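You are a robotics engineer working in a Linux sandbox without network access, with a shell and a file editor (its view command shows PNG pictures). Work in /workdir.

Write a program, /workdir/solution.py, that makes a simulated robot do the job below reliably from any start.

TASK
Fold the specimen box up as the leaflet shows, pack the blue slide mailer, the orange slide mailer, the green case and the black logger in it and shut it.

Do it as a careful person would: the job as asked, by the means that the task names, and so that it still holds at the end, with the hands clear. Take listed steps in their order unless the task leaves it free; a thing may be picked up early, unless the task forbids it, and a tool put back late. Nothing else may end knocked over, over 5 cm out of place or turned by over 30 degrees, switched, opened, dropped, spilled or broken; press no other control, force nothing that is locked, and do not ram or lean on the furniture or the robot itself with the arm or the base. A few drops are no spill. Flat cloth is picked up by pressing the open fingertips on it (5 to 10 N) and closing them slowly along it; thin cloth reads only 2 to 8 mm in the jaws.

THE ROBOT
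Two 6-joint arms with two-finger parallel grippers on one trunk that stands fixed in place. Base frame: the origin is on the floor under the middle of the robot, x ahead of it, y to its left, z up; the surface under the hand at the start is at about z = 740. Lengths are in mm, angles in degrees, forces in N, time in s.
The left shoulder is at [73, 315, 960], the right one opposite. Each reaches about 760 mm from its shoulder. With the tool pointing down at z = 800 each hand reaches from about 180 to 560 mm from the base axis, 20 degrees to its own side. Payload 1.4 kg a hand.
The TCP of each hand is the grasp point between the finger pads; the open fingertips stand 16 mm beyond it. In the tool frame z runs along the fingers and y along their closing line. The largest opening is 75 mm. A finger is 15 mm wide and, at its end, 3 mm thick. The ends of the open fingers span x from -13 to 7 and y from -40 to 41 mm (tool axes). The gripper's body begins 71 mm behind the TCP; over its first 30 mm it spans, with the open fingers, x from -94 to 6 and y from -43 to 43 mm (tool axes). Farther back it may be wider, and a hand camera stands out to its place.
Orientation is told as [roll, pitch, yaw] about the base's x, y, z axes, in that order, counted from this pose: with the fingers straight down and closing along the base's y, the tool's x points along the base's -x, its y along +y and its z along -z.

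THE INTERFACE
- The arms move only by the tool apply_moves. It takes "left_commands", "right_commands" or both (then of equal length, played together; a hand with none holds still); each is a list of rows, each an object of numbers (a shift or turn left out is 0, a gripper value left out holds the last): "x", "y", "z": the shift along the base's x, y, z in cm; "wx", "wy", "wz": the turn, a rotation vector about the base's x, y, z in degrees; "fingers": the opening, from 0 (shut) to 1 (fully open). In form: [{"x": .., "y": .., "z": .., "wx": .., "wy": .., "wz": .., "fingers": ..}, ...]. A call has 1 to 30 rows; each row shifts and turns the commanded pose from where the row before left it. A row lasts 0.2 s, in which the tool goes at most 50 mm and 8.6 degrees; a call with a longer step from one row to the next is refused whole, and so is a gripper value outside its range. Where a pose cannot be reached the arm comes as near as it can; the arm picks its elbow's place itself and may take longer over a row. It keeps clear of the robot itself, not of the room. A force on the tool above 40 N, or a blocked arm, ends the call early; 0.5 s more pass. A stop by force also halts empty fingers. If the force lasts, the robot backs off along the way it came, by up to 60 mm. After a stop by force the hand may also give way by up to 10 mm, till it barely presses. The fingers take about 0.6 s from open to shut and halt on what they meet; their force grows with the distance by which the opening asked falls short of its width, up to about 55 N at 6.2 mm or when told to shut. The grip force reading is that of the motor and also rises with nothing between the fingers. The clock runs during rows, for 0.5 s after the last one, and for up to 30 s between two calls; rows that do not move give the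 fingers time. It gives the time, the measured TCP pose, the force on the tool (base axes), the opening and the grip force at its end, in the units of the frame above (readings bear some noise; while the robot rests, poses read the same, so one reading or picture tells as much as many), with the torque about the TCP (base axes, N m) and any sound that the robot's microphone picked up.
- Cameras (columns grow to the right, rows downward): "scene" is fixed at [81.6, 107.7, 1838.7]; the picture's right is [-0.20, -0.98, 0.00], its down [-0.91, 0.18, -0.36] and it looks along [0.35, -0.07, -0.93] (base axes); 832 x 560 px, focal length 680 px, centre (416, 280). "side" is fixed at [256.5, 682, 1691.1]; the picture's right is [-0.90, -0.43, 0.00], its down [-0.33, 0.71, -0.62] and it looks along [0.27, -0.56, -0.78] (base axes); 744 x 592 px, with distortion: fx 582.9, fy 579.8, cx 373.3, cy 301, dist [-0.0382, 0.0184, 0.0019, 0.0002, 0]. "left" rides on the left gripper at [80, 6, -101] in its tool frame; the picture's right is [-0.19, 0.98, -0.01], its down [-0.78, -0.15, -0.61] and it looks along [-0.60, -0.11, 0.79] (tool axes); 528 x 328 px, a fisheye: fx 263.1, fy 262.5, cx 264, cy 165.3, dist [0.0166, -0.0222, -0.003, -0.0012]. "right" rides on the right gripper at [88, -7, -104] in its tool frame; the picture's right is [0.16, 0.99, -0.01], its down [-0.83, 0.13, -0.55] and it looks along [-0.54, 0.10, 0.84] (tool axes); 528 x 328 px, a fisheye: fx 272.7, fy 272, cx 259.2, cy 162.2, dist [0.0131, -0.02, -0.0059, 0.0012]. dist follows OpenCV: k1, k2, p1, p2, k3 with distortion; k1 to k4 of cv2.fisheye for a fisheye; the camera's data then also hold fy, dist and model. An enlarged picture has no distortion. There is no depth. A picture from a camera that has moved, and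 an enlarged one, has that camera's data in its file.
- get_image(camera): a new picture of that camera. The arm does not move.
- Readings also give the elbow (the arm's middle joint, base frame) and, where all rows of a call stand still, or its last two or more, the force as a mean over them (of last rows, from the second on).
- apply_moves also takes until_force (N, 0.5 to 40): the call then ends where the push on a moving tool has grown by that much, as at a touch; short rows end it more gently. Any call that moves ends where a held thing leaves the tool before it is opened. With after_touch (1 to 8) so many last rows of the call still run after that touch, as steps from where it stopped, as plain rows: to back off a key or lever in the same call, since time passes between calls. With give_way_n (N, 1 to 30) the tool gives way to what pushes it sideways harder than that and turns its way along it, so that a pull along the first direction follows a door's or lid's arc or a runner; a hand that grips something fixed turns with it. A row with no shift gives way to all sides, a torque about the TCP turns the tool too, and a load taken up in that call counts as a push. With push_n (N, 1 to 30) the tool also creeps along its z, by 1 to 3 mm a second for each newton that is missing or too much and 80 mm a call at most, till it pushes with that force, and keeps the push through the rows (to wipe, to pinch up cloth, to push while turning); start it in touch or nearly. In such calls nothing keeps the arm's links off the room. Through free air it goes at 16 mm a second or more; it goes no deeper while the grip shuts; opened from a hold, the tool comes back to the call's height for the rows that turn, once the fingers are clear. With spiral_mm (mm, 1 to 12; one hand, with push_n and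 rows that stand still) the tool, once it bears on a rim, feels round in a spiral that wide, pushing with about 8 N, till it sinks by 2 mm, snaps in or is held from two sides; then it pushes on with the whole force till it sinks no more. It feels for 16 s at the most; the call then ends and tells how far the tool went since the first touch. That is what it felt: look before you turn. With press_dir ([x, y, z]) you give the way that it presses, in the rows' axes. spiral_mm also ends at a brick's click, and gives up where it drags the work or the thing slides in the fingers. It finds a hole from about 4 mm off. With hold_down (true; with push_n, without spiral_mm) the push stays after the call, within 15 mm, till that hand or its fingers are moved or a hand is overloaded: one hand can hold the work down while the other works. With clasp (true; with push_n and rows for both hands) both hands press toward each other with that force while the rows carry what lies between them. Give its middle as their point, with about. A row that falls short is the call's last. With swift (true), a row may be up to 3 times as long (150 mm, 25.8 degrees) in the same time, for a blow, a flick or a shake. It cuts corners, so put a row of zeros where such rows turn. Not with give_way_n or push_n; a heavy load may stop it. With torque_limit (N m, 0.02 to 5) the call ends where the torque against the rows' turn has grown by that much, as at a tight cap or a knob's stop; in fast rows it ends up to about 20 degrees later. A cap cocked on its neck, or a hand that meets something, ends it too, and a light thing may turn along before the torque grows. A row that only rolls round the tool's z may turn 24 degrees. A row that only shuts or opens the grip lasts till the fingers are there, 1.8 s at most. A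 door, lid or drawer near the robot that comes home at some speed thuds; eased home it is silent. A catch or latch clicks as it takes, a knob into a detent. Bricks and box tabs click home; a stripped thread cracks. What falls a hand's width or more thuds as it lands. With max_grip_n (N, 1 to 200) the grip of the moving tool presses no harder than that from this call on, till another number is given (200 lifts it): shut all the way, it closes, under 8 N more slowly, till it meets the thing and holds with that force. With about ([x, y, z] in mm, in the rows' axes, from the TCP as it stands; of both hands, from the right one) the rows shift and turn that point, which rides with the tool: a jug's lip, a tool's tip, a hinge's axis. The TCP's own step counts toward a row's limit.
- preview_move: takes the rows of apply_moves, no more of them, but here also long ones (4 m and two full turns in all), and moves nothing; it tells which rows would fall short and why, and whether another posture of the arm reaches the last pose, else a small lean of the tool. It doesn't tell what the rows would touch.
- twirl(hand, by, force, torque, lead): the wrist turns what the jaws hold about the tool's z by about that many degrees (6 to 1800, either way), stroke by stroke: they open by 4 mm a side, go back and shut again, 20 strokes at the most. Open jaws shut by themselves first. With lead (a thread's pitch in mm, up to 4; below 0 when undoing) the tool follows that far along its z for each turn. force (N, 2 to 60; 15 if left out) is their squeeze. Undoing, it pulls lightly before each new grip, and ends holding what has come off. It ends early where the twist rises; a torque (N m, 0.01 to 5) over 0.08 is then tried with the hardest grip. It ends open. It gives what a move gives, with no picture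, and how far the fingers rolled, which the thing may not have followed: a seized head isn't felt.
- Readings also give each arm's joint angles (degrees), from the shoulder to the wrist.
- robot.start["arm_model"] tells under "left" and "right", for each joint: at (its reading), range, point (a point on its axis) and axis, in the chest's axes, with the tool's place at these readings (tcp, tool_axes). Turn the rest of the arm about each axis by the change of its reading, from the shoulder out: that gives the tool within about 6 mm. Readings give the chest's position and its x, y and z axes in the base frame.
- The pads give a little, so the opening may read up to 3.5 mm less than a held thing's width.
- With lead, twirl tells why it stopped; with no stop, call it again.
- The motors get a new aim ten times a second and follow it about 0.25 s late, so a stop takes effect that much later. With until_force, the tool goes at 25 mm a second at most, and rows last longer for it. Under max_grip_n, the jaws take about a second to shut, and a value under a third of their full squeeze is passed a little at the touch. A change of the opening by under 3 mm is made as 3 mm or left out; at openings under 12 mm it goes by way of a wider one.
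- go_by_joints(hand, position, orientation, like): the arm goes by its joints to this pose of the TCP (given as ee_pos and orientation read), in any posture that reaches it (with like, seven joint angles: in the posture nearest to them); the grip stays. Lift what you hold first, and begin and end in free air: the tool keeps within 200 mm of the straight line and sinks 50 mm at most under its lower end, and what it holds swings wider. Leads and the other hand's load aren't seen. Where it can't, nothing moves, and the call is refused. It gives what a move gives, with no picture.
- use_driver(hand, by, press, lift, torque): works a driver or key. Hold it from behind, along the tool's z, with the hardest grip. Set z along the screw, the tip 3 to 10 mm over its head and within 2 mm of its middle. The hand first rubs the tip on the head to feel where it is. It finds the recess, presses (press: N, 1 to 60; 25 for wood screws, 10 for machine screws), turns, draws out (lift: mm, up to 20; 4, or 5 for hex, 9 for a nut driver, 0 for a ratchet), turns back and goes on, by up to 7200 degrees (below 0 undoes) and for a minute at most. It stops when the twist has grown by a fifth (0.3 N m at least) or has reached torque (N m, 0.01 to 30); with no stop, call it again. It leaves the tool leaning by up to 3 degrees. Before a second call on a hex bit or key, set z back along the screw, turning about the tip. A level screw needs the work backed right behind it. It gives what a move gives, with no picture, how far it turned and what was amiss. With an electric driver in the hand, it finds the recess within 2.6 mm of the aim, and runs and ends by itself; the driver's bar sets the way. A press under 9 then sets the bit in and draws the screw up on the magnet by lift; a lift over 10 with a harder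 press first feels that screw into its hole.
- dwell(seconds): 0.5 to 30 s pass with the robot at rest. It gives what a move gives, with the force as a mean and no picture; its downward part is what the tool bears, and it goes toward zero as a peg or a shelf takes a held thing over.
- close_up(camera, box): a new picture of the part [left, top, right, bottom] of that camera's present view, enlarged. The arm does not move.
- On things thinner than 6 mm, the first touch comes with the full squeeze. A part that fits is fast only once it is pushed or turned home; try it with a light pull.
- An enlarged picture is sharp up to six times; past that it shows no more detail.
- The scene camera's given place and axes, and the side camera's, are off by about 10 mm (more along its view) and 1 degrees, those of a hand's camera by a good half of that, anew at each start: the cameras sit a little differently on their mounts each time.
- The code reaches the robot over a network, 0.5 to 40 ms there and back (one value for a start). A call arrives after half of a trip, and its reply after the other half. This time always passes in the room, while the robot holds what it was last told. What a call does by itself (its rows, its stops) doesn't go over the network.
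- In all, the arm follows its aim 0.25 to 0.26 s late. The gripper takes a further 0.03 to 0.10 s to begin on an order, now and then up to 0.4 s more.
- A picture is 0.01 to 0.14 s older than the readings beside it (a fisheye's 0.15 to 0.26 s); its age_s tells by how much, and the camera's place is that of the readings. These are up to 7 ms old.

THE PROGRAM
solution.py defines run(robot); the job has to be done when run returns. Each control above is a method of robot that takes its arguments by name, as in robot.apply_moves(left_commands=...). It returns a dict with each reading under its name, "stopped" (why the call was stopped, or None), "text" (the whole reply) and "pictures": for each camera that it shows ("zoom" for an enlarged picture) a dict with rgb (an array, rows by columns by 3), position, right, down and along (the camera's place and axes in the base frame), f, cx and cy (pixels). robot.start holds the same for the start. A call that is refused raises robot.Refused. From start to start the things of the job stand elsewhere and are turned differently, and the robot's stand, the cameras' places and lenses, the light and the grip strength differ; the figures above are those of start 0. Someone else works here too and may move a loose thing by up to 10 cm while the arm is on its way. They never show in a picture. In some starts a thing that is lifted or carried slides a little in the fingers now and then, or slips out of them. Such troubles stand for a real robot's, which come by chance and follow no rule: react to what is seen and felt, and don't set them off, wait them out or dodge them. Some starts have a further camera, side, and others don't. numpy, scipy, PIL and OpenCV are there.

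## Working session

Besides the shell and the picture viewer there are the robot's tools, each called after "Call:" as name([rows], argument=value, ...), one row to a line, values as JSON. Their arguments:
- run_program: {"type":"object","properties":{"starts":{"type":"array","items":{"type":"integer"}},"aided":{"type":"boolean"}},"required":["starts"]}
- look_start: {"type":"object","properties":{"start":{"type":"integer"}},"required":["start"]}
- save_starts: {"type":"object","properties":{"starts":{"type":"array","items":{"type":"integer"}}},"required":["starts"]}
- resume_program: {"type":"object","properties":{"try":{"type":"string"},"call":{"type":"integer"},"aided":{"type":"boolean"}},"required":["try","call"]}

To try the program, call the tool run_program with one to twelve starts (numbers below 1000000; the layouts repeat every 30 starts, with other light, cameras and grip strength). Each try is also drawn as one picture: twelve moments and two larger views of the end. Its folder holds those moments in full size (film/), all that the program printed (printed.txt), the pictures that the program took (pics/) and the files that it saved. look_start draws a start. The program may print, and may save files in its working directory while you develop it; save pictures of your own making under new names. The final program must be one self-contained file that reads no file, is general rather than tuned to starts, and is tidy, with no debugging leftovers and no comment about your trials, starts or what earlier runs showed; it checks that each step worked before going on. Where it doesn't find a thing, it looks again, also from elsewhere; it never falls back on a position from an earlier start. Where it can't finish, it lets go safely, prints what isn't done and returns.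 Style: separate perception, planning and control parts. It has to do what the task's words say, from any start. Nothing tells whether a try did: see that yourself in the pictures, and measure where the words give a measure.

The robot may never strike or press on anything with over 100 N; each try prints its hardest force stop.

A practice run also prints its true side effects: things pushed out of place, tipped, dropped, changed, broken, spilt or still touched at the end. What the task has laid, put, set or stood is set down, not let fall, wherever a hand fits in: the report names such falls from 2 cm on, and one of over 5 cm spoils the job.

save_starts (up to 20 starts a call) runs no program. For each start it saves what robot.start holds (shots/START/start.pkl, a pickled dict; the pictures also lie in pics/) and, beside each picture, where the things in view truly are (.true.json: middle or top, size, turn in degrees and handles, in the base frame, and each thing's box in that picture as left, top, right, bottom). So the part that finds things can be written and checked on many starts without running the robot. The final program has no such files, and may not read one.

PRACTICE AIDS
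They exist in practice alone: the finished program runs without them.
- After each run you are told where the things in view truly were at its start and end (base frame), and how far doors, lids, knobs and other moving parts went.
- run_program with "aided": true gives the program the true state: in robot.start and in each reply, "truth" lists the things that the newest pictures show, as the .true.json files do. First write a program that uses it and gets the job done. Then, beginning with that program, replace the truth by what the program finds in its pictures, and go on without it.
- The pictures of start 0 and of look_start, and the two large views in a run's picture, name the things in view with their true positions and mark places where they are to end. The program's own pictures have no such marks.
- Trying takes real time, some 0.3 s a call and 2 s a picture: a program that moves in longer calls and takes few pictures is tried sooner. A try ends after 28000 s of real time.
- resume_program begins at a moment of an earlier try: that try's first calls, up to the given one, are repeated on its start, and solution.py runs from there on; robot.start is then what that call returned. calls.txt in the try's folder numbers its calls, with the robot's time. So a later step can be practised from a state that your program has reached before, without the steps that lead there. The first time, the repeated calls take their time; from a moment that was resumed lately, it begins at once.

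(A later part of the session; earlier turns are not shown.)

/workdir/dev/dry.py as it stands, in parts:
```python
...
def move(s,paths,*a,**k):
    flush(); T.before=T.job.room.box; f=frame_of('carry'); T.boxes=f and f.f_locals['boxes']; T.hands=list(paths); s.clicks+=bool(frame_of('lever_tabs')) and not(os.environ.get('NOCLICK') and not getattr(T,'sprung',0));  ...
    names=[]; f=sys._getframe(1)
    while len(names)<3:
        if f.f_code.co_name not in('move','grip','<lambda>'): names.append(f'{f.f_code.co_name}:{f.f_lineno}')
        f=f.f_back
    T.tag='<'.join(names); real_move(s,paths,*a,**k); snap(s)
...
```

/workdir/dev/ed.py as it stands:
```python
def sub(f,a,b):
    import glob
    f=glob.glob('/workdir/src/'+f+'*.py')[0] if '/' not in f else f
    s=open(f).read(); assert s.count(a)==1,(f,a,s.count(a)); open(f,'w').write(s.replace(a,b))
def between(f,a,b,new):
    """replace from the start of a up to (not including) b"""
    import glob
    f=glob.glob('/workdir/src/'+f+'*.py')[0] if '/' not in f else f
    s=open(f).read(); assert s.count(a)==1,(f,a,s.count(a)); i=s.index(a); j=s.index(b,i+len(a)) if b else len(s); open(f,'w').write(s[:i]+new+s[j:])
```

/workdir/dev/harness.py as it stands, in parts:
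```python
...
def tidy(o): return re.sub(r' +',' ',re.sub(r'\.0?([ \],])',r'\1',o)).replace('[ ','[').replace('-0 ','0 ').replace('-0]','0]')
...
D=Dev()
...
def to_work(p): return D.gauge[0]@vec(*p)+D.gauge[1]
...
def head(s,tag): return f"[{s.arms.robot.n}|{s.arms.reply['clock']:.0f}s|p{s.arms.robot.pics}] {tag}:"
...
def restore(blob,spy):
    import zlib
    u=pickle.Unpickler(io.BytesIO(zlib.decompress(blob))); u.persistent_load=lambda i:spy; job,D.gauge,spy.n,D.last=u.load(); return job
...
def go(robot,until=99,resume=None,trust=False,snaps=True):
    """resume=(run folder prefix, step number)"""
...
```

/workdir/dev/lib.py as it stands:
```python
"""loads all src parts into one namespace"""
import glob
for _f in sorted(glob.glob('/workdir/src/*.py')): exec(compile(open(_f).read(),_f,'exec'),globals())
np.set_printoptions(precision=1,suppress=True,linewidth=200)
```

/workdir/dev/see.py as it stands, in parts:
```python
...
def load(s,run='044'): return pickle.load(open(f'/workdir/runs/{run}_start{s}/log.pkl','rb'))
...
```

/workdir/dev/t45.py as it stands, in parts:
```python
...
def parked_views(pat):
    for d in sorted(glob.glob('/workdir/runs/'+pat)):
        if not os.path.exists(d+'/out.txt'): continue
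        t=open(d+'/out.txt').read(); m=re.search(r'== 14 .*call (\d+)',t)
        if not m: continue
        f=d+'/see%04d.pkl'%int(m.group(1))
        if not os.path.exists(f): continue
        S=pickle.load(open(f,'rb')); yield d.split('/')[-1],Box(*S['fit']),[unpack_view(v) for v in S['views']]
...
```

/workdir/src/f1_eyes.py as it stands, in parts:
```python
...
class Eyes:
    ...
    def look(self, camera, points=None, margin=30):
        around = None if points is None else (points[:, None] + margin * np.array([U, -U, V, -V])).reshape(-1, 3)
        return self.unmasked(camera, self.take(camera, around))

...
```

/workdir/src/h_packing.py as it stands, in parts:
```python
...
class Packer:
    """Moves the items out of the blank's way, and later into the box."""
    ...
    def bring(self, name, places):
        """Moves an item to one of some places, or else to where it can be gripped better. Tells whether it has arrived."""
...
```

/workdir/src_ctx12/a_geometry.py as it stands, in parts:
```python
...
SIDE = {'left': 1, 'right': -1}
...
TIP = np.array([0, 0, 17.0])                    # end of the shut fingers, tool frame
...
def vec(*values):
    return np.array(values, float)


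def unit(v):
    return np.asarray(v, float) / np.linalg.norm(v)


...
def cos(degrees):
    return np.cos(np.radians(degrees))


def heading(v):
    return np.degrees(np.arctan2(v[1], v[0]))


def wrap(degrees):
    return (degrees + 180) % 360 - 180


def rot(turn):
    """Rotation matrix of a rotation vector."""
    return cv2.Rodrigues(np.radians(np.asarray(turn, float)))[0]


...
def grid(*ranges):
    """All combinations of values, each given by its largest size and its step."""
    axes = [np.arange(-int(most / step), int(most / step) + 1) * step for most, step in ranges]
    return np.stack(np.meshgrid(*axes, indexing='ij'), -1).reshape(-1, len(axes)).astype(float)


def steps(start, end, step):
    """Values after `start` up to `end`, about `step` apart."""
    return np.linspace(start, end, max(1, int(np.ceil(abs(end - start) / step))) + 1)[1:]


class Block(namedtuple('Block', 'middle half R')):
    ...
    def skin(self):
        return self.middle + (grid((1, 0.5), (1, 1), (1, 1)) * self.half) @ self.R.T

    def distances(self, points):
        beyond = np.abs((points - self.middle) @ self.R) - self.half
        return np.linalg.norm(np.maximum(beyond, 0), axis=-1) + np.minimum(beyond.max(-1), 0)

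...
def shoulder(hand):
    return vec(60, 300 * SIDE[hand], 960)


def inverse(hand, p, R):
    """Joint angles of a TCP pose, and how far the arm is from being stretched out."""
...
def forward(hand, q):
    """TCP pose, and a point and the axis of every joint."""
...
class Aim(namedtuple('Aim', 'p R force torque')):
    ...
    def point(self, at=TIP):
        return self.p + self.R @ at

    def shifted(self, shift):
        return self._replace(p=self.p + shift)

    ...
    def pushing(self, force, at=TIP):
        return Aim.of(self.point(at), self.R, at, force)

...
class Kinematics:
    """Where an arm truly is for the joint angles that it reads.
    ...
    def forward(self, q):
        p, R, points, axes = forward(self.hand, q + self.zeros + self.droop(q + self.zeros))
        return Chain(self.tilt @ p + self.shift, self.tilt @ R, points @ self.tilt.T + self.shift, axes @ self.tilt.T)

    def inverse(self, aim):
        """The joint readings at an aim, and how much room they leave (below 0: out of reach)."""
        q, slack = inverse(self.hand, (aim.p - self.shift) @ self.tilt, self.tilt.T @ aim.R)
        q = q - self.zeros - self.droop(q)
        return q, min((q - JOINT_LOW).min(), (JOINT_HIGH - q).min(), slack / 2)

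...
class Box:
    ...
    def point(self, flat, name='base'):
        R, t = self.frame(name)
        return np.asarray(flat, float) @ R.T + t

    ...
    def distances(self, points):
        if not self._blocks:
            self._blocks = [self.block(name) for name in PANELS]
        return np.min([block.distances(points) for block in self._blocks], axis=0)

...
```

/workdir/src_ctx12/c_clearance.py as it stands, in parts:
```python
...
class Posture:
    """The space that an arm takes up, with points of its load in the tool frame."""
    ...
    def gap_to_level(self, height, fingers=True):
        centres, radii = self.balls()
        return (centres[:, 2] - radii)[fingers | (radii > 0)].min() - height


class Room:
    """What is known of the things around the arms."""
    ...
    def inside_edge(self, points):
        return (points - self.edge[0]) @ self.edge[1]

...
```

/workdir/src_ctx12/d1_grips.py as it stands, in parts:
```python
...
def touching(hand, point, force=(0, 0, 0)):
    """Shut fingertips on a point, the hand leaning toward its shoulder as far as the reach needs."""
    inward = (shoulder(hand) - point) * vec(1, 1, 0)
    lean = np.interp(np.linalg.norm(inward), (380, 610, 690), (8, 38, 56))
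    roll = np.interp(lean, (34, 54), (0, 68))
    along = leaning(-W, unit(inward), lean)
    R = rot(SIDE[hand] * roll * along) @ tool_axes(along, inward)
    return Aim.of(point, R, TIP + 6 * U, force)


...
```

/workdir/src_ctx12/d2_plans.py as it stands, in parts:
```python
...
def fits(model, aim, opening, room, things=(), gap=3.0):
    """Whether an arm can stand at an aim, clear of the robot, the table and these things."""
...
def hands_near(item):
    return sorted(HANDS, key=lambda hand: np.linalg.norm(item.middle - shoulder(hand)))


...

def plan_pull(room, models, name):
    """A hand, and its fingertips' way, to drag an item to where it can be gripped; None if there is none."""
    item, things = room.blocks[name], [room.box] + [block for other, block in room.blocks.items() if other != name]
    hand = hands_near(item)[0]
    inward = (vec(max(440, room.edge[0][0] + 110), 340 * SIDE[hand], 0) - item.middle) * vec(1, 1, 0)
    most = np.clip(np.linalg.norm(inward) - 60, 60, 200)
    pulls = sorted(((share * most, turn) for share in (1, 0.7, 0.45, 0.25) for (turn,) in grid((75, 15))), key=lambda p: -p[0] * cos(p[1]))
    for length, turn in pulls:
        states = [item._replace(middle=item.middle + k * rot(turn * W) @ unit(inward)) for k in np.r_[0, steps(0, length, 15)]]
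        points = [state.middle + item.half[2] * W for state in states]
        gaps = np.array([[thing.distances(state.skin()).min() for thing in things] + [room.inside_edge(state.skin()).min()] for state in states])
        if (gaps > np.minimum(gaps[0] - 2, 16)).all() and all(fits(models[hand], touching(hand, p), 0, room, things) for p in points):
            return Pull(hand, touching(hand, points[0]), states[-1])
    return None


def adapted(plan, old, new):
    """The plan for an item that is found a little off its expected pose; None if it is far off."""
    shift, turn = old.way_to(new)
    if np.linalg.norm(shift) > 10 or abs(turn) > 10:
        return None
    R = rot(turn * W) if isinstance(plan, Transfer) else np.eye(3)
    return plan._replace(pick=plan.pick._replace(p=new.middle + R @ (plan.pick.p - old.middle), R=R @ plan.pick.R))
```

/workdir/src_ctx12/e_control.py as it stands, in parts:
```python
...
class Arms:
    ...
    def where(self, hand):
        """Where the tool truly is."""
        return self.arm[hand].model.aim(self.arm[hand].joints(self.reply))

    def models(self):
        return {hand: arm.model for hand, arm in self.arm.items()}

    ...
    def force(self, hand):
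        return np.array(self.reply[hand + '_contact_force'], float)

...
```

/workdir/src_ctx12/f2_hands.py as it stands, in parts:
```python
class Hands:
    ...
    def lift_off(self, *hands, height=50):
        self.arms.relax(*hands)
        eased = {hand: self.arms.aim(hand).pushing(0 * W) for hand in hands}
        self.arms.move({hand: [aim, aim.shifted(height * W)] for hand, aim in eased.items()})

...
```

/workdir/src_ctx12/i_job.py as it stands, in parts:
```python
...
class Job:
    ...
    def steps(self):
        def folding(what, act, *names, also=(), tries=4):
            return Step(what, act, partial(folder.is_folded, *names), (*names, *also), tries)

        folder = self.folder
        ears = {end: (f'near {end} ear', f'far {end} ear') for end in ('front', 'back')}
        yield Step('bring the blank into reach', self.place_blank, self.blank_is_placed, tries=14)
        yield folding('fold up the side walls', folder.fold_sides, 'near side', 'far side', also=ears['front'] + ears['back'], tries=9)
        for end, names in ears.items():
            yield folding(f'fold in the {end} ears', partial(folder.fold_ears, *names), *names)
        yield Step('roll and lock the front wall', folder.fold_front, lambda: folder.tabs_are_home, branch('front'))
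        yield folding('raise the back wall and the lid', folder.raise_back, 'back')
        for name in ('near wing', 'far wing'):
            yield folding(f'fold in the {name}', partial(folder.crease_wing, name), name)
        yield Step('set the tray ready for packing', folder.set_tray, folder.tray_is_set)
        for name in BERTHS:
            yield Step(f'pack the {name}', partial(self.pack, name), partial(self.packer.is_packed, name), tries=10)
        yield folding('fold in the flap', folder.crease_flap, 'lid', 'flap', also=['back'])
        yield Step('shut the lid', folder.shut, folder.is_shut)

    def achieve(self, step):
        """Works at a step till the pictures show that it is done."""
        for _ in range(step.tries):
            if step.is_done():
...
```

View /workdir/pics/m.png

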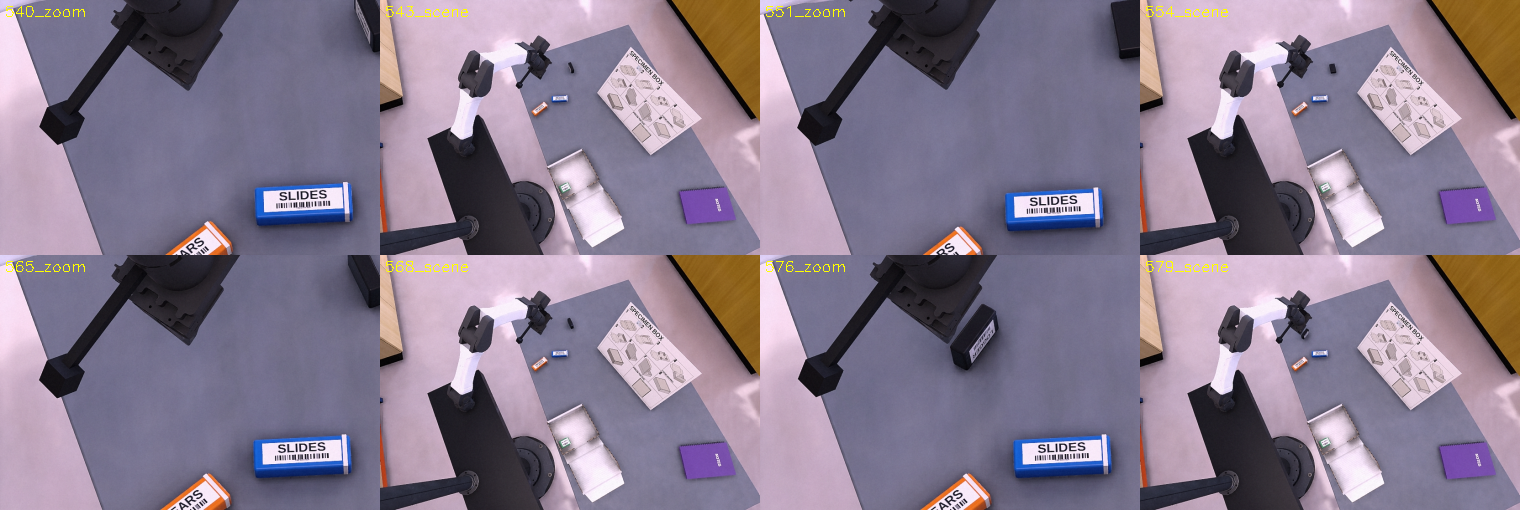

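```bash
cd /workdir/dev; cat > t46.py <<'E'
from harness import *
class S: pass
for d in sorted(glob.glob('/workdir/runs/06[34]*')):
    t=open(d+'/out.txt').read()
    if 'pulled' not in t: continue
    H=pickle.load(open(d+'/hist.pkl','rb'))
    for k,name in zip(range(9,13),BERTHS):
        part=t.split(f'== {k} ')[1].split('\n== ')[0]
        if 'pulled' not in part: continue
        job=restore([h for h in H if h['k']==k][0]['blob'],S()); it=job.room.blocks[name]
        p=plan_pull(job.room,job.arms.models(),name)
        if not p: print(d[-9:],name,'no plan'); continue
        m=job.arms.models()[p.hand]; way=p.place.middle-it.middle
        print(d[-9:],name[:6],'pulls',part.count('pulled'),'reach %.0f'%np.linalg.norm((it.middle-shoulder(p.hand))[:2]),'lean %.0f'%np.degrees(np.arccos(-p.pick.R[2,2])),'spare %.0f'%m.inverse(p.pick)[1],'to axis %.0f'%(wrap(2*(heading(way)-heading(it.R[:,0])))/2),'to inward %.0f'%wrap(heading(way)-heading(shoulder(p.hand)-it.middle)),'len %.0f'%np.linalg.norm(way))
E
python3 t46.py; cd ..; grep -H -A3 "pulled" runs/05[23]*/out.txt | grep "pulled\|gripped\|==" | sed 's/runs\/0//; s/\/out.txt//' | cut -c1-110 | grep -v 910
```

```text
start1004 blue s pulls 1 reach 646 lean 46 spare 22 to axis -64 to inward 11 len 177
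_start988 green  pulls 1 reach 585 lean 35 spare 25 to axis 18 to inward -6 len 118
_start988 blue s pulls 1 reach 586 lean 35 spare 31 to axis 14 to inward -60 len 127
_start992 green  pulls 1 reach 658 lean 49 spare 20 to axis 68 to inward 2 len 179
_start992 black  pulls 1 reach 679 lean 54 spare 28 to axis 4 to inward -21 len 200
start1030 black  pulls 4 reach 663 lean 50 spare 23 to axis -50 to inward -13 len 200
start1044 blue s pulls 1 reach 596 lean 36 spare 28 to axis 81 to inward -8 len 157
52_start902:[392|958s|p133] pulled: |r e[1 0 1] F[1 0 0] g0
52_start902-[403|978s|p139] gripped: |r e[0 -3 -2] F[-1 1 -1] g36
52_start902:[428|1036s|p150] pulled: fw=92 nw=92 |l e[0 2 0] F[-1 0 0] g0
52_start902-[439|1054s|p156] gripped: |l e[-2 4 -2] F[1 0 2] g34
52_start914:[519|1208s|p179] pulled: |l e[0 -3 1] F[-2 0 0] g0
52_start914-[531|1229s|p186] gripped: |l e[-2 -4 -2] F[-1 0 0] g29
53_start930:[467|1009s|p165] pulled: |l e[-1 -5 -1] F[-1 0 -2] g0
53_start930-[482|1036s|p174] gripped: |l e[0 -2 -2] F[0 0 0] g28
53_start933:[436|942s|p147] pulled: off[2 -2] 1 back=37 flap=-9 fw=92 nw=92 |r e[0 -4 -2] F[-1 0 0] g0
53_start933-[459|978s|p159] gripped: off[2 -3] 1 |r e[-1 3 -3] F[1 0 -1] g34
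53_start933:[524|1092s|p186] pulled: |l e[2 -2 -2] F[-1 1 0] g0
53_start933-[533|1102s|p191] gripped: |l e[0 -2 -3] F[0 0 0] g31
53_start934:[483|1012s|p167] pulled: |l e[1 -4 -1] F[-1 0 -2] g0
53_start934-[494|1027s|p173] gripped: |l e[-1 -4 -2] F[0 0 2] g29
53_start936:[424|912s|p143] pulled: nw=92 |l e[0 -5 0] F[-1 -1 1] g0
53_start936-[435|928s|p149] gripped: |l e[-1 -2 -2] F[2 0 2] g38
```

```bash
cd /workdir/dev; cat > e065.py <<'E'
from harness import *
def tell(job,name,hand,tag):
    job.eyes.look('scene',job.arms.aim(hand).p[None],70); t=job.arms.robot.seen.get(name)
    tip=job.arms.where(hand).point(TIP+6*U)
    print(tidy(head(job.eyes,tag)+f" tip {tip.round()} F {job.arms.force(hand).round()} "+(f"item-tip {(to_work(t['centre'])-tip).round()} yaw {t['yaw']} tilt {t['tilt']}" if t else 'unseen')))
def pull(self,name,plan):
    job=D.job
    hand, start, end = plan.hand, plan.pick.point(TIP + 6 * U), plan.place.middle + plan.place.half[2] * W
    tell(job,name,hand,'above')
    self.arms.move({hand: [plan.pick.shifted(40 * W)]}, {hand: 0}, rest=3)
    self.arms.move({hand: [plan.pick.shifted(5 * W)]},speed=60); tell(job,name,hand,'over'); self.eyes.look(hand,start[None],45)
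    self.arms.move({hand: [plan.pick.pushing(-5 * W)]},speed=60); tell(job,name,hand,'on'); self.eyes.look(hand,start[None],45)
    L=np.linalg.norm(end-start); last=0
    for d in (4,10,16,30,L):
        path = [touching(hand, start + k * unit(end - start), 2.5 * unit(end - start) - 5 * W) for k in steps(last, d, 20)]; last=d
        self.arms.move({hand: path}, speed=60); tell(job,name,hand,f'd{d:.0f}')
    self.hands.lift_off(hand, height=60); self.room.blocks[name] = plan.place
Packer.pull=pull
def exp(robot,name='black logger'):
    go(robot,until=0); job=D.job
    try:
        job.packer.bring(name,lambda n:[])
    except Exception: traceback.print_exc(limit=-3,file=sys.stdout)
E
./stub "import e065; e065.exp(robot)"
```

```text
(no output)
```

Call:
run_program(starts=[1030,910], aided=true)

```text
start 1030: the program ran to its end; ended at 170 s after 107 calls; force stops 0; side effects: none; picture: runs/065_start1030/film.png
truly, at the start (base frame, mm): specimen box middle [550.0, 119.0, 736.0], turned 163.0 degrees; blue slide mailer middle [552.0, 377.0, 744.0], turned -25.0 degrees; specimen box inside top [549.0, 117.0, 737.0], turned 163.0 degrees; orange slide mailer middle [414.0, 265.0, 744.0], turned -117.0 degrees; green case middle [502.0, -290.0, 743.0], turned -5.0 degrees; black logger middle [701.0, 517.0, 743.0], turned -123.0 degrees; specimen box right lid wing middle [385.0, -53.0, 736.0], turned to 0.0 degrees (shut 90.0, open 0.0); specimen box right back ear middle [406.0, 51.0, 736.0], turned to 0.0 degrees (shut 90.0, open 0.0); specimen box lid middle [488.0, -81.0, 736.0], turned to 0.0 degrees (shut 90.0, open 0.0); specimen box lid flap middle [459.0, -174.0, 736.0], turned to 0.0 degrees (shut 90.0, open 0.0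); specimen box back wall middle [518.0, 16.0, 736.0], turned to -0.0 degrees (shut 90.0, open 0.0); specimen box right side middle [438.0, 153.0, 736.0], turned to 0.0 degrees (shut 90.0, open 0.0); specimen box left lid wing middle [589.0, -116.0, 736.0], turned to 0.0 degrees (shut 90.0, open 0.0); specimen box left back ear middle [630.0, -18.0, 736.0], turned to 0.0 degrees (shut 90.0, open 0.0); specimen box right front ear middle [470.0, 256.0, 736.0], turned to -0.0 degrees (shut 90.0, open 0.0)
truly, at the end (base frame, mm): specimen box middle [550.0, 119.0, 736.0], turned 163.0 degrees; blue slide mailer middle [552.0, 377.0, 744.0], turned -25.0 degrees; specimen box inside top [549.0, 117.0, 737.0], turned 163.0 degrees; orange slide mailer middle [396.0, 321.0, 744.0], turned -117.0 degrees; green case middle [502.0, -290.0, 743.0], turned -5.0 degrees; black logger middle [504.0, 497.0, 743.0], turned -88.0 degrees; specimen box inner wall middle [599.0, 276.0, 736.0], turned to -0.0 degrees (shut 90.0, open 0.0); specimen box right front ear middle [470.0, 256.0, 736.0], turned to -0.0 degrees (shut 90.0, open 0.0); specimen box wall top middle [590.0, 249.0, 736.0], turned to -0.0 degrees (shut 90.0, open 0.0); specimen box front wall middle [582.0, 221.0, 736.0], turned to -0.0 degrees (shut 90.0, open 0.0); specimen box right side middle [438.0, 153.0, 736.0], turned to 0.0 degrees (shut 90.0, open 0.0); specimen box left front ear middle [693.0, 187.0, 736.0], turned to -0.0 degrees (shut 90.0, open 0.0); specimen box left side middle [662.0, 84.0, 736.0], turned to 0.0 degrees (shut 90.0, open 0.0)
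truly, parts that move: specimen box right lid wing turns from 90 (shut) to 0 (open) degrees: 0 at the start, 0 to 0 on the way, 0 at the end; specimen box right back ear turns from 90 (shut) to 0 (open) degrees: 0 at the start, 0 to 0 on the way, 0 at the end; specimen box lid turns from 90 (shut) to 0 (open) degrees: 0 at the start, 0 to 0 on the way, 0 at the end; specimen box lid flap turns from 90 (shut) to 0 (open) degrees: 0 at the start, 0 to 0 on the way, 0 at the end; specimen box back wall turns from 90 (shut) to 0 (open) degrees: -0 at the start, -0 to -0 on the way, -0 at the end; specimen box right side turns from 90 (shut) to 0 (open) degrees: 0 at the start, 0 to 0 on the way, 0 at the end; specimen box left lid wing turns from 90 (shut) to 0 (open) degrees: 0 at the start, 0 to 0 on the way, 0 at the end; specimen box left back ear turns from 90 (shut) to 0 (open) degrees: 0 at the start, 0 to 0 on the way, 0 at the end

start 910: the program ran to its end; ended at 172 s after 108 calls; force stops 0; side effects: none; picture: runs/065_start910/film.png
truly, at the start (base frame, mm): specimen box middle [550.0, 119.0, 736.0], turned 163.0 degrees; blue slide mailer middle [552.0, 377.0, 744.0], turned -25.0 degrees; specimen box inside top [549.0, 117.0, 737.0], turned 163.0 degrees; orange slide mailer middle [414.0, 265.0, 744.0], turned -117.0 degrees; green case middle [502.0, -289.0, 743.0], turned -5.0 degrees; black logger middle [701.0, 517.0, 743.0], turned -123.0 degrees; specimen box right lid wing middle [385.0, -53.0, 736.0], turned to 0.0 degrees (shut 90.0, open 0.0); specimen box right back ear middle [406.0, 51.0, 736.0], turned to 0.0 degrees (shut 90.0, open 0.0); specimen box lid middle [488.0, -81.0, 736.0], turned to 0.0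 degrees (shut 90.0, open 0.0); specimen box right side middle [438.0, 154.0, 736.0], turned to 0.0 degrees (shut 90.0, open 0.0); specimen box back wall middle [518.0, 16.0, 736.0], turned to -0.0 degrees (shut 90.0, open 0.0); specimen box lid flap middle [459.0, -174.0, 736.0], turned to 0.0 degrees (shut 90.0, open 0.0); specimen box left lid wing middle [589.0, -116.0, 736.0], turned to 0.0 degrees (shut 90.0, open 0.0); specimen box right front ear middle [470.0, 256.0, 736.0], turned to -0.0 degrees (shut 90.0, open 0.0); specimen box left back ear middle [630.0, -18.0, 736.0], turned to 0.0 degrees (shut 90.0, open 0.0)
truly, at the end (base frame, mm): specimen box middle [550.0, 119.0, 736.0], turned 163.0 degrees; blue slide mailer middle [552.0, 377.0, 744.0], turned -25.0 degrees; specimen box inside top [549.0, 117.0, 737.0], turned 163.0 degrees; orange slide mailer middle [414.0, 265.0, 744.0], turned -117.0 degrees; green case middle [502.0, -289.0, 743.0], turned -5.0 degrees; black logger middle [504.0, 498.0, 743.0], turned -87.0 degrees; specimen box inner wall middle [599.0, 276.0, 736.0], turned to -0.0 degrees (shut 90.0, open 0.0); specimen box right front ear middle [470.0, 256.0, 736.0], turned to -0.0 degrees (shut 90.0, open 0.0); specimen box wall top middle [590.0, 249.0, 736.0], turned to -0.0 degrees (shut 90.0, open 0.0); specimen box front wall middle [582.0, 221.0, 736.0], turned to -0.0 degrees (shut 90.0, open 0.0); specimen box right side middle [438.0, 154.0, 736.0], turned to 0.0 degrees (shut 90.0, open 0.0); specimen box left front ear middle [693.0, 187.0, 736.0], turned to -0.0 degrees (shut 90.0, open 0.0); specimen box left side middle [662.0, 84.0, 736.0], turned to 0.0 degrees (shut 90.0, open 0.0)
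truly, parts that move: specimen box right lid wing turns from 90 (shut) to 0 (open) degrees: 0 at the start, 0 to 0 on the way, 0 at the end; specimen box right back ear turns from 90 (shut) to 0 (open) degrees: 0 at the start, 0 to 0 on the way, 0 at the end; specimen box lid turns from 90 (shut) to 0 (open) degrees: 0 at the start, 0 to 0 on the way, 0 at the end; specimen box right side turns from 90 (shut) to 0 (open) degrees: 0 at the start, 0 to 0 on the way, 0 at the end; specimen box back wall turns from 90 (shut) to 0 (open) degrees: -0 at the start, -0 to -0 on the way, -0 at the end; specimen box lid flap turns from 90 (shut) to 0 (open) degrees: 0 at the start, 0 to 0 on the way, 0 at the end; specimen box left lid wing turns from 90 (shut) to 0 (open) degrees: 0 at the start, 0 to 0 on the way, 0 at the end; specimen box right front ear turns from 90 (shut) to 0 (open) degrees: -0 at the start, -0 to -0 on the way, -0 at the end
```

```bash
cd /workdir; tail -n +4 runs/065_*/out.txt | cut -c1-140
```

```text
==> runs/065_start1030/out.txt <==
[88|156s|p33] items: near black:[5 2] -1 size[56 20 17]
[89|156s|p34] above: tip [684 518 808] F [0 0 0] item-tip [2 1 -64] yaw -123 tilt 0
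[92|159s|p35] over: tip [691 520 758] F [0 1 1] item-tip [-5 -1 -14] yaw -123 tilt 0
[95|160s|p37] on: tip [692 520 753] F [0 0 5] item-tip [-5 -1 -9] yaw -123 tilt 0
[98|161s|p39] d4: tip [683 523 753] F [2 1 6] item-tip [-4 -3 -9] yaw -124 tilt 0
[100|162s|p40] d10: tip [678 524 753] F [3 -1 6] item-tip [-3 -4 -8] yaw -123 tilt 0
[102|163s|p41] d16: tip [671 524 753] F [1 -1 6] item-tip [3 -4 -8] yaw -123 tilt 0
[104|164s|p42] d30: tip [658 522 753] F [-1 0 6] item-tip [10 -3 -8] yaw -120 tilt 0
[106|168s|p43] d207: tip [479 499 752] F [2 1 7] item-tip [10 1 -8] yaw -88 tilt 0

==> runs/065_start910/out.txt <==
[90|158s|p34] above: tip [683 518 807] F [0 1 0] item-tip [2 1 -64] yaw -123 tilt 0
[93|161s|p35] over: tip [690 519 760] F [0 0 0] item-tip [-4 0 -16] yaw -123 tilt 0
[96|162s|p37] on: tip [687 518 752] F [-1 0 4] item-tip [-2 1 -9] yaw -123 tilt 0
[99|163s|p39] d4: tip [680 519 752] F [1 -2 6] item-tip [-2 1 -8] yaw -123 tilt 0
[101|164s|p40] d10: tip [674 522 752] F [0 0 6] item-tip [1 -2 -8] yaw -123 tilt 0
[103|165s|p41] d16: tip [669 523 752] F [3 0 4] item-tip [7 -3 -9] yaw -123 tilt 0
[105|166s|p42] d30: tip [655 523 752] F [1 0 6] item-tip [12 -3 -8] yaw -118 tilt 0
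[107|171s|p43] d205: tip [476 497 752] F [1 0 7] item-tip [11 3 -8] yaw -87 tilt 0
```

```bash
cd /workdir; PYTHONPATH=dev python3 - <<'E'
from ed import *
between('d2_',"def plan_pull(room, models, name):","def adapted(plan, old, new):",'''def pull_spots(hand, item):
    """Where the fingertips drag an item, from its middle. Far out their pads do not touch it, so they are best hooked over its edge."""
    outward, top = (item.middle - shoulder(hand)) * vec(1, 1, 0), item.half[2] * W
    to_edge = 1 / np.abs(unit(outward) @ item.R / item.half).max()
    return [top + (to_edge + 8) * unit(outward) - 3 * W, top][int(np.linalg.norm(outward) < 610):]


def plan_pull(room, models, name):
    """A hand, and its fingertips' way, to drag an item to where it can be gripped; None if there is none."""
    item, things = room.blocks[name], [room.box] + [block for other, block in room.blocks.items() if other != name]
    hand = hands_near(item)[0]
    inward = (vec(max(440, room.edge[0][0] + 110), 340 * SIDE[hand], 0) - item.middle) * vec(1, 1, 0)
    most = np.clip(np.linalg.norm(inward) - 60, 60, 200)
    pulls = sorted(((share * most, turn) for share in (1, 0.7, 0.45, 0.25) for (turn,) in grid((75, 15))), key=lambda p: -p[0] * cos(p[1]))
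    for length, turn in pulls:
        states = [item._replace(middle=item.middle + k * rot(turn * W) @ unit(inward)) for k in np.r_[0, steps(0, length, 15)]]
        gaps = np.array([[thing.distances(state.skin()).min() for thing in things] + [room.inside_edge(state.skin()).min()] for state in states])
        for spot in pull_spots(hand, item) if (gaps > np.minimum(gaps[0] - 2, 16)).all() else ():
            if all(fits(models[hand], touching(hand, state.middle + spot), 0, room, things) for state in states):
                return Pull(hand, touching(hand, item.middle + spot), states[-1])
    return None


''')
sub('h_',"""        hand, start, end = plan.hand, plan.pick.point(TIP + 6 * U), plan.place.middle + plan.place.half[2] * W
        path = [touching(hand, start + k * (end - start), 2.5 * unit(end - start) - 5 * W) for k in steps(0, 1, 0.1)]
""","""        hand, start, way = plan.hand, plan.pick.point(TIP + 6 * U), plan.place.middle - self.room.blocks[name].middle
        path = [touching(hand, start + k * way, 2.5 * unit(way) - 5 * W) for k in steps(0, 1, 0.1)]
""")
sub('dev/e065.py',"plan.place.middle + plan.place.half[2] * W","plan.pick.point(TIP + 6 * U)+plan.place.middle-self.room.blocks[name].middle")
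sub('dev/e065.py',"(4,10,16,30,L)","(10,30,L/2,L)")
between('dev/e065.py',"    try:\n        job.packer.bring","    except Exception","""    try:
        for name in BERTHS:
            it=job.room.blocks[name]
            if np.linalg.norm((it.middle-shoulder(hands_near(it)[0]))[:2])>610:
                print('--',name)
                try: job.packer.bring(name,lambda n:[])
                except Trouble as t: print(t)
""")
E
cd dev; python3 - <<'E'
from harness import *
import dry
m=Kinematics('left'); room=Room(); room.table=735
for r in range(640,761,20):
    a=touching('left',vec(73+r,315,750)); q,s=m.inverse(a); P=Posture(m.forward(q),0)
    print(r,round(float(s)),round(float(P.gap_to_level(735,fingers=False))),end=' | ')
E
grep -n "def inverse" -A14 ../src/a_geometry.py | sed -n 1,40p; python3 t46.py
```

```text
640 24 33 | 660 24 38 | 680 21 30 | 700 11 30 | 720 1 30 | 740 -9 32 | 760 -19 34 | 121:def inverse(hand, p, R):
122-    """Joint angles of a TCP pose, and how far the arm is from being stretched out."""
123-    s = SIDE[hand]
124-    d = p + R @ WRIST - shoulder(hand)
125-    azimuth = heading(d)
126-    out, across = vec(cos(azimuth), sin(azimuth), 0), vec(-sin(azimuth), cos(azimuth), 0)
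127-    z = R[:, 2]
128-    pitch = (np.degrees(np.arctan2(z @ out, z[2])) + 30) % 360 - 30
129-    a, b = np.hypot(d[0], d[1]) - 20 - WRIST_LINK * sin(pitch), d[2] - WRIST_LINK * cos(pitch)
130-    span = np.hypot(a, b)
131-    bend = np.degrees(np.arccos(np.clip((span ** 2 - UPPER_ARM ** 2 - FOREARM ** 2) / (2 * UPPER_ARM * FOREARM), -1, 1)))
132-    q2 = np.degrees(np.arctan2(a, b) - np.arctan2(FOREARM * sin(bend), UPPER_ARM + FOREARM * cos(bend)))
133-    q3 = bend + ELBOW_CRANK
134-    q5 = 90 + s * np.degrees(np.arcsin(np.clip(z @ across, -1, 1)))
135-    t = R.T @ (sin(pitch) * W - cos(pitch) * out)
--
227:    def inverse(self, aim):
228-        """The joint readings at an aim, and how much room they leave (below 0: out of reach)."""
229-        q, slack = inverse(self.hand, (aim.p - self.shift) @ self.tilt, self.tilt.T @ aim.R)
230-        q = q - self.zeros - self.droop(q)
231-        return q, min((q - JOINT_LOW).min(), (JOINT_HIGH - q).min(), slack / 2)
232-
233-    def aim(self, q):
234-        return Aim.of(*self.forward(q)[:2], at=np.zeros(3))
235-
236-    def camera(self, read, view):
237-        """The true axes and place of the hand's camera, from the read pose of the tool and the view as it was told."""
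238-        p, R = self.forward(inverse(self.hand, *read)[0])[:2]
239-        return R @ self.camera_turn @ read[1].T @ view.R, p + R @ ((view.t - read[0]) @ read[1] + self.camera_shift)
240-
241-
start1004 blue s pulls 1 reach 646 lean 52 spare 22 to axis -64 to inward 11 len 177
_start988 green  pulls 1 reach 585 lean 35 spare 25 to axis 18 to inward -6 len 118
_start988 blue s pulls 1 reach 586 lean 35 spare 31 to axis 14 to inward -60 len 127
_start992 green  pulls 1 reach 658 lean 55 spare 18 to axis 68 to inward 2 len 179
_start992 black  pulls 1 reach 679 lean 56 spare 12 to axis 4 to inward -21 len 200
start1030 black  pulls 4 reach 663 lean 56 spare 17 to axis -50 to inward -13 len 200
start1044 blue s pulls 1 reach 596 lean 36 spare 28 to axis 81 to inward -8 len 157
```

```bash
cd /workdir; PYTHONPATH=dev python3 - <<'E'
from ed import *
sub('d1_',"(380, 610, 690), (8, 38, 56))","(380, 610, 730), (8, 38, 64))")
E
cd dev; python3 - <<'E'
from harness import *
m=Kinematics('left'); room=Room(); room.table=735
for r in range(600,761,10):
    a=touching('left',vec(73+r,315,749)); q,s=m.inverse(a); P=Posture(m.forward(q),0)
    print(r,round(float(s)),round(float(P.gap_to_level(735,fingers=False))),end=' | ')
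E
./stub "import e065; e065.exp(robot)"
```

```text
600 23 38 | 610 23 35 | 620 23 33 | 630 23 32 | 640 24 32 | 650 24 34 | 660 23 36 | 670 23 33 | 680 21 29 | 690 18 26 | 700 15 23 | 710 12 19 | 720 9 17 | 730 4 17 | 740 -1 17 | 750 -6 19 | 760 -11 20 | 
```

Call:
run_program(starts=[1030,992,1004], aided=true)

```text
start 1030: the program ran to its end; ended at 169 s after 105 calls; force stops 0; side effects: none; picture: runs/066_start1030/film.png
truly, at the start (base frame, mm): specimen box middle [550.0, 119.0, 736.0], turned 163.0 degrees; blue slide mailer middle [552.0, 377.0, 744.0], turned -25.0 degrees; specimen box inside top [549.0, 117.0, 737.0], turned 163.0 degrees; orange slide mailer middle [414.0, 265.0, 744.0], turned -117.0 degrees; green case middle [502.0, -290.0, 743.0], turned -5.0 degrees; black logger middle [701.0, 517.0, 743.0], turned -123.0 degrees; specimen box right lid wing middle [385.0, -53.0, 736.0], turned to 0.0 degrees (shut 90.0, open 0.0); specimen box right back ear middle [406.0, 51.0, 736.0], turned to 0.0 degrees (shut 90.0, open 0.0); specimen box lid middle [488.0, -81.0, 736.0], turned to 0.0 degrees (shut 90.0, open 0.0); specimen box lid flap middle [459.0, -174.0, 736.0], turned to 0.0 degrees (shut 90.0, open 0.0); specimen box back wall middle [518.0, 16.0, 736.0], turned to -0.0 degrees (shut 90.0, open 0.0); specimen box right side middle [438.0, 153.0, 736.0], turned to 0.0 degrees (shut 90.0, open 0.0); specimen box left lid wing middle [589.0, -116.0, 736.0], turned to 0.0 degrees (shut 90.0, open 0.0); specimen box left back ear middle [630.0, -18.0, 736.0], turned to 0.0 degrees (shut 90.0, open 0.0); specimen box right front ear middle [470.0, 256.0, 736.0], turned to -0.0 degrees (shut 90.0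, open 0.0)
truly, at the end (base frame, mm): specimen box middle [550.0, 119.0, 736.0], turned 163.0 degrees; blue slide mailer middle [552.0, 377.0, 744.0], turned -25.0 degrees; specimen box inside top [549.0, 117.0, 737.0], turned 163.0 degrees; orange slide mailer middle [414.0, 265.0, 744.0], turned -117.0 degrees; green case middle [502.0, -290.0, 743.0], turned -5.0 degrees; black logger middle [613.0, 541.0, 743.0], turned -148.0 degrees; specimen box inner wall middle [599.0, 276.0, 736.0], turned to -0.0 degrees (shut 90.0, open 0.0); specimen box right front ear middle [470.0, 256.0, 736.0], turned to -0.0 degrees (shut 90.0, open 0.0); specimen box wall top middle [590.0, 249.0, 736.0], turned to -0.0 degrees (shut 90.0, open 0.0); specimen box front wall middle [582.0, 221.0, 736.0], turned to -0.0 degrees (shut 90.0, open 0.0); specimen box left front ear middle [693.0, 187.0, 736.0], turned to -0.0 degrees (shut 90.0, open 0.0); specimen box right side middle [438.0, 153.0, 736.0], turned to 0.0 degrees (shut 90.0, open 0.0); specimen box left side middle [662.0, 84.0, 736.0], turned to 0.0 degrees (shut 90.0, open 0.0)
truly, parts that move: specimen box right lid wing turns from 90 (shut) to 0 (open) degrees: 0 at the start, 0 to 0 on the way, 0 at the end; specimen box right back ear turns from 90 (shut) to 0 (open) degrees: 0 at the start, 0 to 0 on the way, 0 at the end; specimen box lid turns from 90 (shut) to 0 (open) degrees: 0 at the start, 0 to 0 on the way, 0 at the end; specimen box lid flap turns from 90 (shut) to 0 (open) degrees: 0 at the start, 0 to 0 on the way, 0 at the end; specimen box back wall turns from 90 (shut) to 0 (open) degrees: -0 at the start, -0 to -0 on the way, -0 at the end; specimen box right side turns from 90 (shut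) to 0 (open) degrees: 0 at the start, 0 to 0 on the way, 0 at the end; specimen box left lid wing turns from 90 (shut) to 0 (open) degrees: 0 at the start, 0 to 0 on the way, 0 at the end; specimen box left back ear turns from 90 (shut) to 0 (open) degrees: 0 at the start, 0 to 0 on the way, 0 at the end

start 992: the program ran to its end; ended at 204 s after 132 calls; force stops 0; side effects: none; picture: runs/066_start992/film.png
truly, at the start (base frame, mm): specimen box middle [507.0, 16.0, 734.0], turned 15.0 degrees; blue slide mailer middle [467.0, 414.0, 742.0], turned -83.0 degrees; specimen box inside top [506.0, 17.0, 735.0], turned 15.0 degrees; orange slide mailer middle [644.0, 323.0, 742.0], turned 130.0 degrees; green case middle [719.0, -351.0, 741.0], turned -70.0 degrees; black logger middle [735.0, 429.0, 740.0], turned -14.0 degrees; specimen box left side middle [394.0, -15.0, 734.0], turned to -0.0 degrees (shut 90.0, open 0.0); specimen box left back ear middle [366.0, 88.0, 734.0], turned to 0.0 degrees (shut 90.0, open 0.0); specimen box left front ear middle [422.0, -119.0, 734.0], turned to -0.0 degrees (shut 90.0, open 0.0); specimen box left lid wing middle [348.0, 193.0, 734.0], turned to 0.0 degrees (shut 90.0, open 0.0); specimen box back wall middle [479.0, 119.0, 734.0], turned to -0.0 degrees (shut 90.0, open 0.0); specimen box front wall middle [535.0, -88.0, 734.0], turned to -0.0 degrees (shut 90.0, open 0.0); specimen box wall top middle [543.0, -116.0, 734.0], turned to -0.0 degrees (shut 90.0, open 0.0); specimen box lid flap middle [426.0, 312.0, 734.0], turned to 0.0 degrees (shut 90.0, open 0.0); specimen box lid middle [452.0, 218.0, 734.0], turned to -0.0 degrees (shut 90.0, open 0.0); specimen box inner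 wall middle [550.0, -143.0, 734.0], turned to -0.0 degrees (shut 90.0, open 0.0)
truly, at the end (base frame, mm): specimen box middle [507.0, 16.0, 734.0], turned 15.0 degrees; blue slide mailer middle [467.0, 414.0, 742.0], turned -83.0 degrees; specimen box inside top [506.0, 17.0, 735.0], turned 15.0 degrees; orange slide mailer middle [644.0, 323.0, 742.0], turned 130.0 degrees; green case middle [556.0, -376.0, 741.0], turned -46.0 degrees; black logger middle [522.0, 427.0, 740.0], turned -18.0 degrees; specimen box right lid wing middle [554.0, 249.0, 734.0], turned to 0.0 degrees (shut 90.0, open 0.0); specimen box lid flap middle [426.0, 312.0, 734.0], turned to 0.0 degrees (shut 90.0, open 0.0); specimen box lid middle [452.0, 218.0, 734.0], turned to -0.0 degrees (shut 90.0, open 0.0); specimen box right back ear middle [592.0, 149.0, 734.0], turned to 0.0 degrees (shut 90.0, open 0.0); specimen box back wall middle [479.0, 119.0, 734.0], turned to -0.0 degrees (shut 90.0, open 0.0); specimen box left lid wing middle [348.0, 193.0, 734.0], turned to 0.0 degrees (shut 90.0, open 0.0); specimen box right side middle [620.0, 46.0, 734.0], turned to -0.0 degrees (shut 90.0, open 0.0); specimen box left back ear middle [366.0, 88.0, 734.0], turned to 0.0 degrees (shut 90.0, open 0.0)
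truly, parts that move: specimen box left side turns from 90 (shut) to 0 (open) degrees: -0 at the start, -0 to -0 on the way, -0 at the end; specimen box left back ear turns from 90 (shut) to 0 (open) degrees: 0 at the start, 0 to 0 on the way, 0 at the end; specimen box left front ear turns from 90 (shut) to 0 (open) degrees: -0 at the start, -0 to -0 on the way, -0 at the end; specimen box left lid wing turns from 90 (shut) to 0 (open) degrees: 0 at the start, 0 to 0 on the way, 0 at the end; specimen box back wall turns from 90 (shut) to 0 (open) degrees: -0 at the start, -0 to -0 on the way, -0 at the end; specimen box front wall turns from 90 (shut) to 0 (open) degrees: -0 at the start, -0 to -0 on the way, -0 at the end; specimen box wall top turns from 90 (shut) to 0 (open) degrees: -0 at the start, -0 to -0 on the way, -0 at the end; specimen box lid flap turns from 90 (shut) to 0 (open) degrees: 0 at the start, 0 to 0 on the way, 0 at the end

start 1004: the program ran to its end; ended at 165 s after 105 calls; force stops 0; side effects: none; picture: runs/066_start1004/film.png
truly, at the start (base frame, mm): specimen box middle [523.0, 47.0, 732.0], turned 124.0 degrees; blue slide mailer middle [703.0, 249.0, 740.0], turned 71.0 degrees; specimen box inside top [522.0, 46.0, 734.0], turned 124.0 degrees; orange slide mailer middle [642.0, 340.0, 740.0], turned 14.0 degrees; green case middle [495.0, 277.0, 740.0], turned 109.0 degrees; black logger middle [585.0, -337.0, 740.0], turned -23.0 degrees; specimen box lid flap middle [268.0, -124.0, 732.0], turned to -0.0 degrees (shut 90.0, open 0.0); specimen box right lid wing middle [287.0, 17.0, 732.0], turned to 0.0 degrees (shut 90.0, open 0.0); specimen box lid middle [349.0, -70.0, 732.0], turned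 to -0.0 degrees (shut 90.0, open 0.0); specimen box back wall middle [434.0, -13.0, 732.0], turned to -0.0 degrees (shut 90.0, open 0.0); specimen box right back ear middle [369.0, 84.0, 732.0], turned to 0.0 degrees (shut 90.0, open 0.0); specimen box left lid wing middle [406.0, -160.0, 732.0], turned to 0.0 degrees (shut 90.0, open 0.0); specimen box left back ear middle [500.0, -110.0, 732.0], turned to 0.0 degrees (shut 90.0, open 0.0); specimen box right side middle [458.0, 144.0, 732.0], turned to 0.0 degrees (shut 90.0, open 0.0); specimen box left side middle [588.0, -51.0, 732.0], turned to 0.0 degrees (shut 90.0, open 0.0)
truly, at the end (base frame, mm): specimen box middle [523.0, 47.0, 732.0], turned 124.0 degrees; blue slide mailer middle [708.0, 348.0, 740.0], turned 79.0 degrees; specimen box inside top [522.0, 46.0, 734.0], turned 124.0 degrees; orange slide mailer middle [642.0, 340.0, 740.0], turned 14.0 degrees; green case middle [495.0, 277.0, 740.0], turned 109.0 degrees; black logger middle [585.0, -337.0, 740.0], turned -23.0 degrees; specimen box inner wall middle [660.0, 138.0, 732.0], turned to -0.0 degrees (shut 90.0, open 0.0); specimen box right front ear middle [547.0, 204.0, 732.0], turned to -0.0 degrees (shut 90.0, open 0.0); specimen box wall top middle [636.0, 122.0, 732.0], turned to -0.0 degrees (shut 90.0, open 0.0); specimen box front wall middle [612.0, 106.0, 732.0], turned to -0.0 degrees (shut 90.0, open 0.0); specimen box left front ear middle [678.0, 9.0, 732.0], turned to -0.0 degrees (shut 90.0, open 0.0); specimen box right side middle [458.0, 144.0, 732.0], turned to 0.0 degrees (shut 90.0, open 0.0); specimen box left side middle [588.0, -51.0, 732.0], turned to 0.0 degrees (shut 90.0, open 0.0); specimen box right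 back ear middle [369.0, 84.0, 732.0], turned to 0.0 degrees (shut 90.0, open 0.0)
truly, parts that move: specimen box lid flap turns from 90 (shut) to 0 (open) degrees: -0 at the start, -0 to -0 on the way, -0 at the end; specimen box right lid wing turns from 90 (shut) to 0 (open) degrees: 0 at the start, 0 to 0 on the way, 0 at the end; specimen box lid turns from 90 (shut) to 0 (open) degrees: -0 at the start, -0 to -0 on the way, -0 at the end; specimen box back wall turns from 90 (shut) to 0 (open) degrees: -0 at the start, -0 to -0 on the way, -0 at the end; specimen box right back ear turns from 90 (shut) to 0 (open) degrees: 0 at the start, 0 to 0 on the way, 0 at the end; specimen box left lid wing turns from 90 (shut) to 0 (open) degrees: 0 at the start, 0 to 0 on the way, 0 at the end; specimen box left back ear turns from 90 (shut) to 0 (open) degrees: 0 at the start, 0 to 0 on the way, 0 at the end; specimen box right side turns from 90 (shut) to 0 (open) degrees: 0 at the start, 0 to 0 on the way, 0 at the end
```

```bash
cd /workdir; tail -n +4 runs/066_*/out.txt | grep -v "above\|over" | cut -c1-140
```

```text
==> runs/066_start1004/out.txt <==
-- blue slide mailer
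[88|154s|p33] items: near blue :[5 -5] -1 size[84 23 18]
[95|158s|p37] on: tip [730 231 743] F [2 -1 4] item-tip [-24 12 -1] yaw 71 tilt 9
[98|160s|p39] d10: tip [731 260 742] F [1 -1 5] item-tip [-26 7 3] yaw 73 tilt 25
[100|161s|p40] d30: tip [730 282 742] F [-1 0 4] item-tip [-26 7 4] yaw 75 tilt 26
[102|162s|p41] d42: tip [732 294 742] F [-1 0 4] item-tip [-26 6 4] yaw 76 tilt 25
[104|164s|p42] d84: tip [735 338 742] F [-3 -1 7] item-tip [-26 4 3] yaw 79 tilt 24

==> runs/066_start1030/out.txt <==
-- black logger
[95|160s|p37] on: tip [722 528 746] F [-2 0 5] item-tip [-35 -9 0] yaw -123 tilt 8
[98|161s|p39] d10: tip [706 531 746] F [1 0 4] item-tip [-32 -13 -2] yaw -124 tilt 0
[100|162s|p40] d30: tip [685 532 744] F [2 0 6] item-tip [-31 -12 0] yaw -126 tilt 0
[102|164s|p41] d103: tip [613 518 737] F [4 -1 3] item-tip [-8 17 7] yaw -136 tilt 0
[104|168s|p42] d206: tip [507 506 737] F [5 2 3] item-tip [91 37 6] yaw -148 tilt 0

==> runs/066_start992/out.txt <==
-- green case
[89|155s|p33] items: near green:[6 5] 0 size[49 29 18]
[96|159s|p37] on: tip [747 -344 743] F [-3 0 7] item-tip [-31 -6 -3] yaw -70 tilt 1
[99|160s|p39] d10: tip [736 -345 743] F [2 0 7] item-tip [-30 -5 -3] yaw -70 tilt 0
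[101|161s|p40] d30: tip [718 -348 742] F [2 0 7] item-tip [-29 -1 -2] yaw -71 tilt 0
[103|164s|p41] d92: tip [640 -346 732] F [1 -1 4] item-tip [-38 -9 7] yaw -74 tilt 0
[105|166s|p42] d184: tip [554 -343 732] F [2 1 3] item-tip [-1 -33 7] yaw -46 tilt 0
-- black logger
[110|177s|p44] items: near black:none
[111|177s|p45] items: near black:none
[112|177s|p46] items: black:none
[122|195s|p51] on: tip [767 433 745] F [-1 0 6] item-tip [-37 -3 -4] yaw -14 tilt 5
[125|196s|p53] d10: tip [755 433 744] F [-1 0 6] item-tip [-34 -3 -6] yaw -14 tilt 0
[127|197s|p54] d30: tip [734 433 744] F [1 -1 6] item-tip [-35 -5 -6] yaw -14 tilt 0
[129|199s|p55] d100: tip [661 431 744] F [1 0 6] item-tip [-32 -6 -5] yaw -14 tilt 0
[131|202s|p56] d200: tip [552 416 732] F [2 1 2] item-tip [-34 11 7] yaw -18 tilt 0
```

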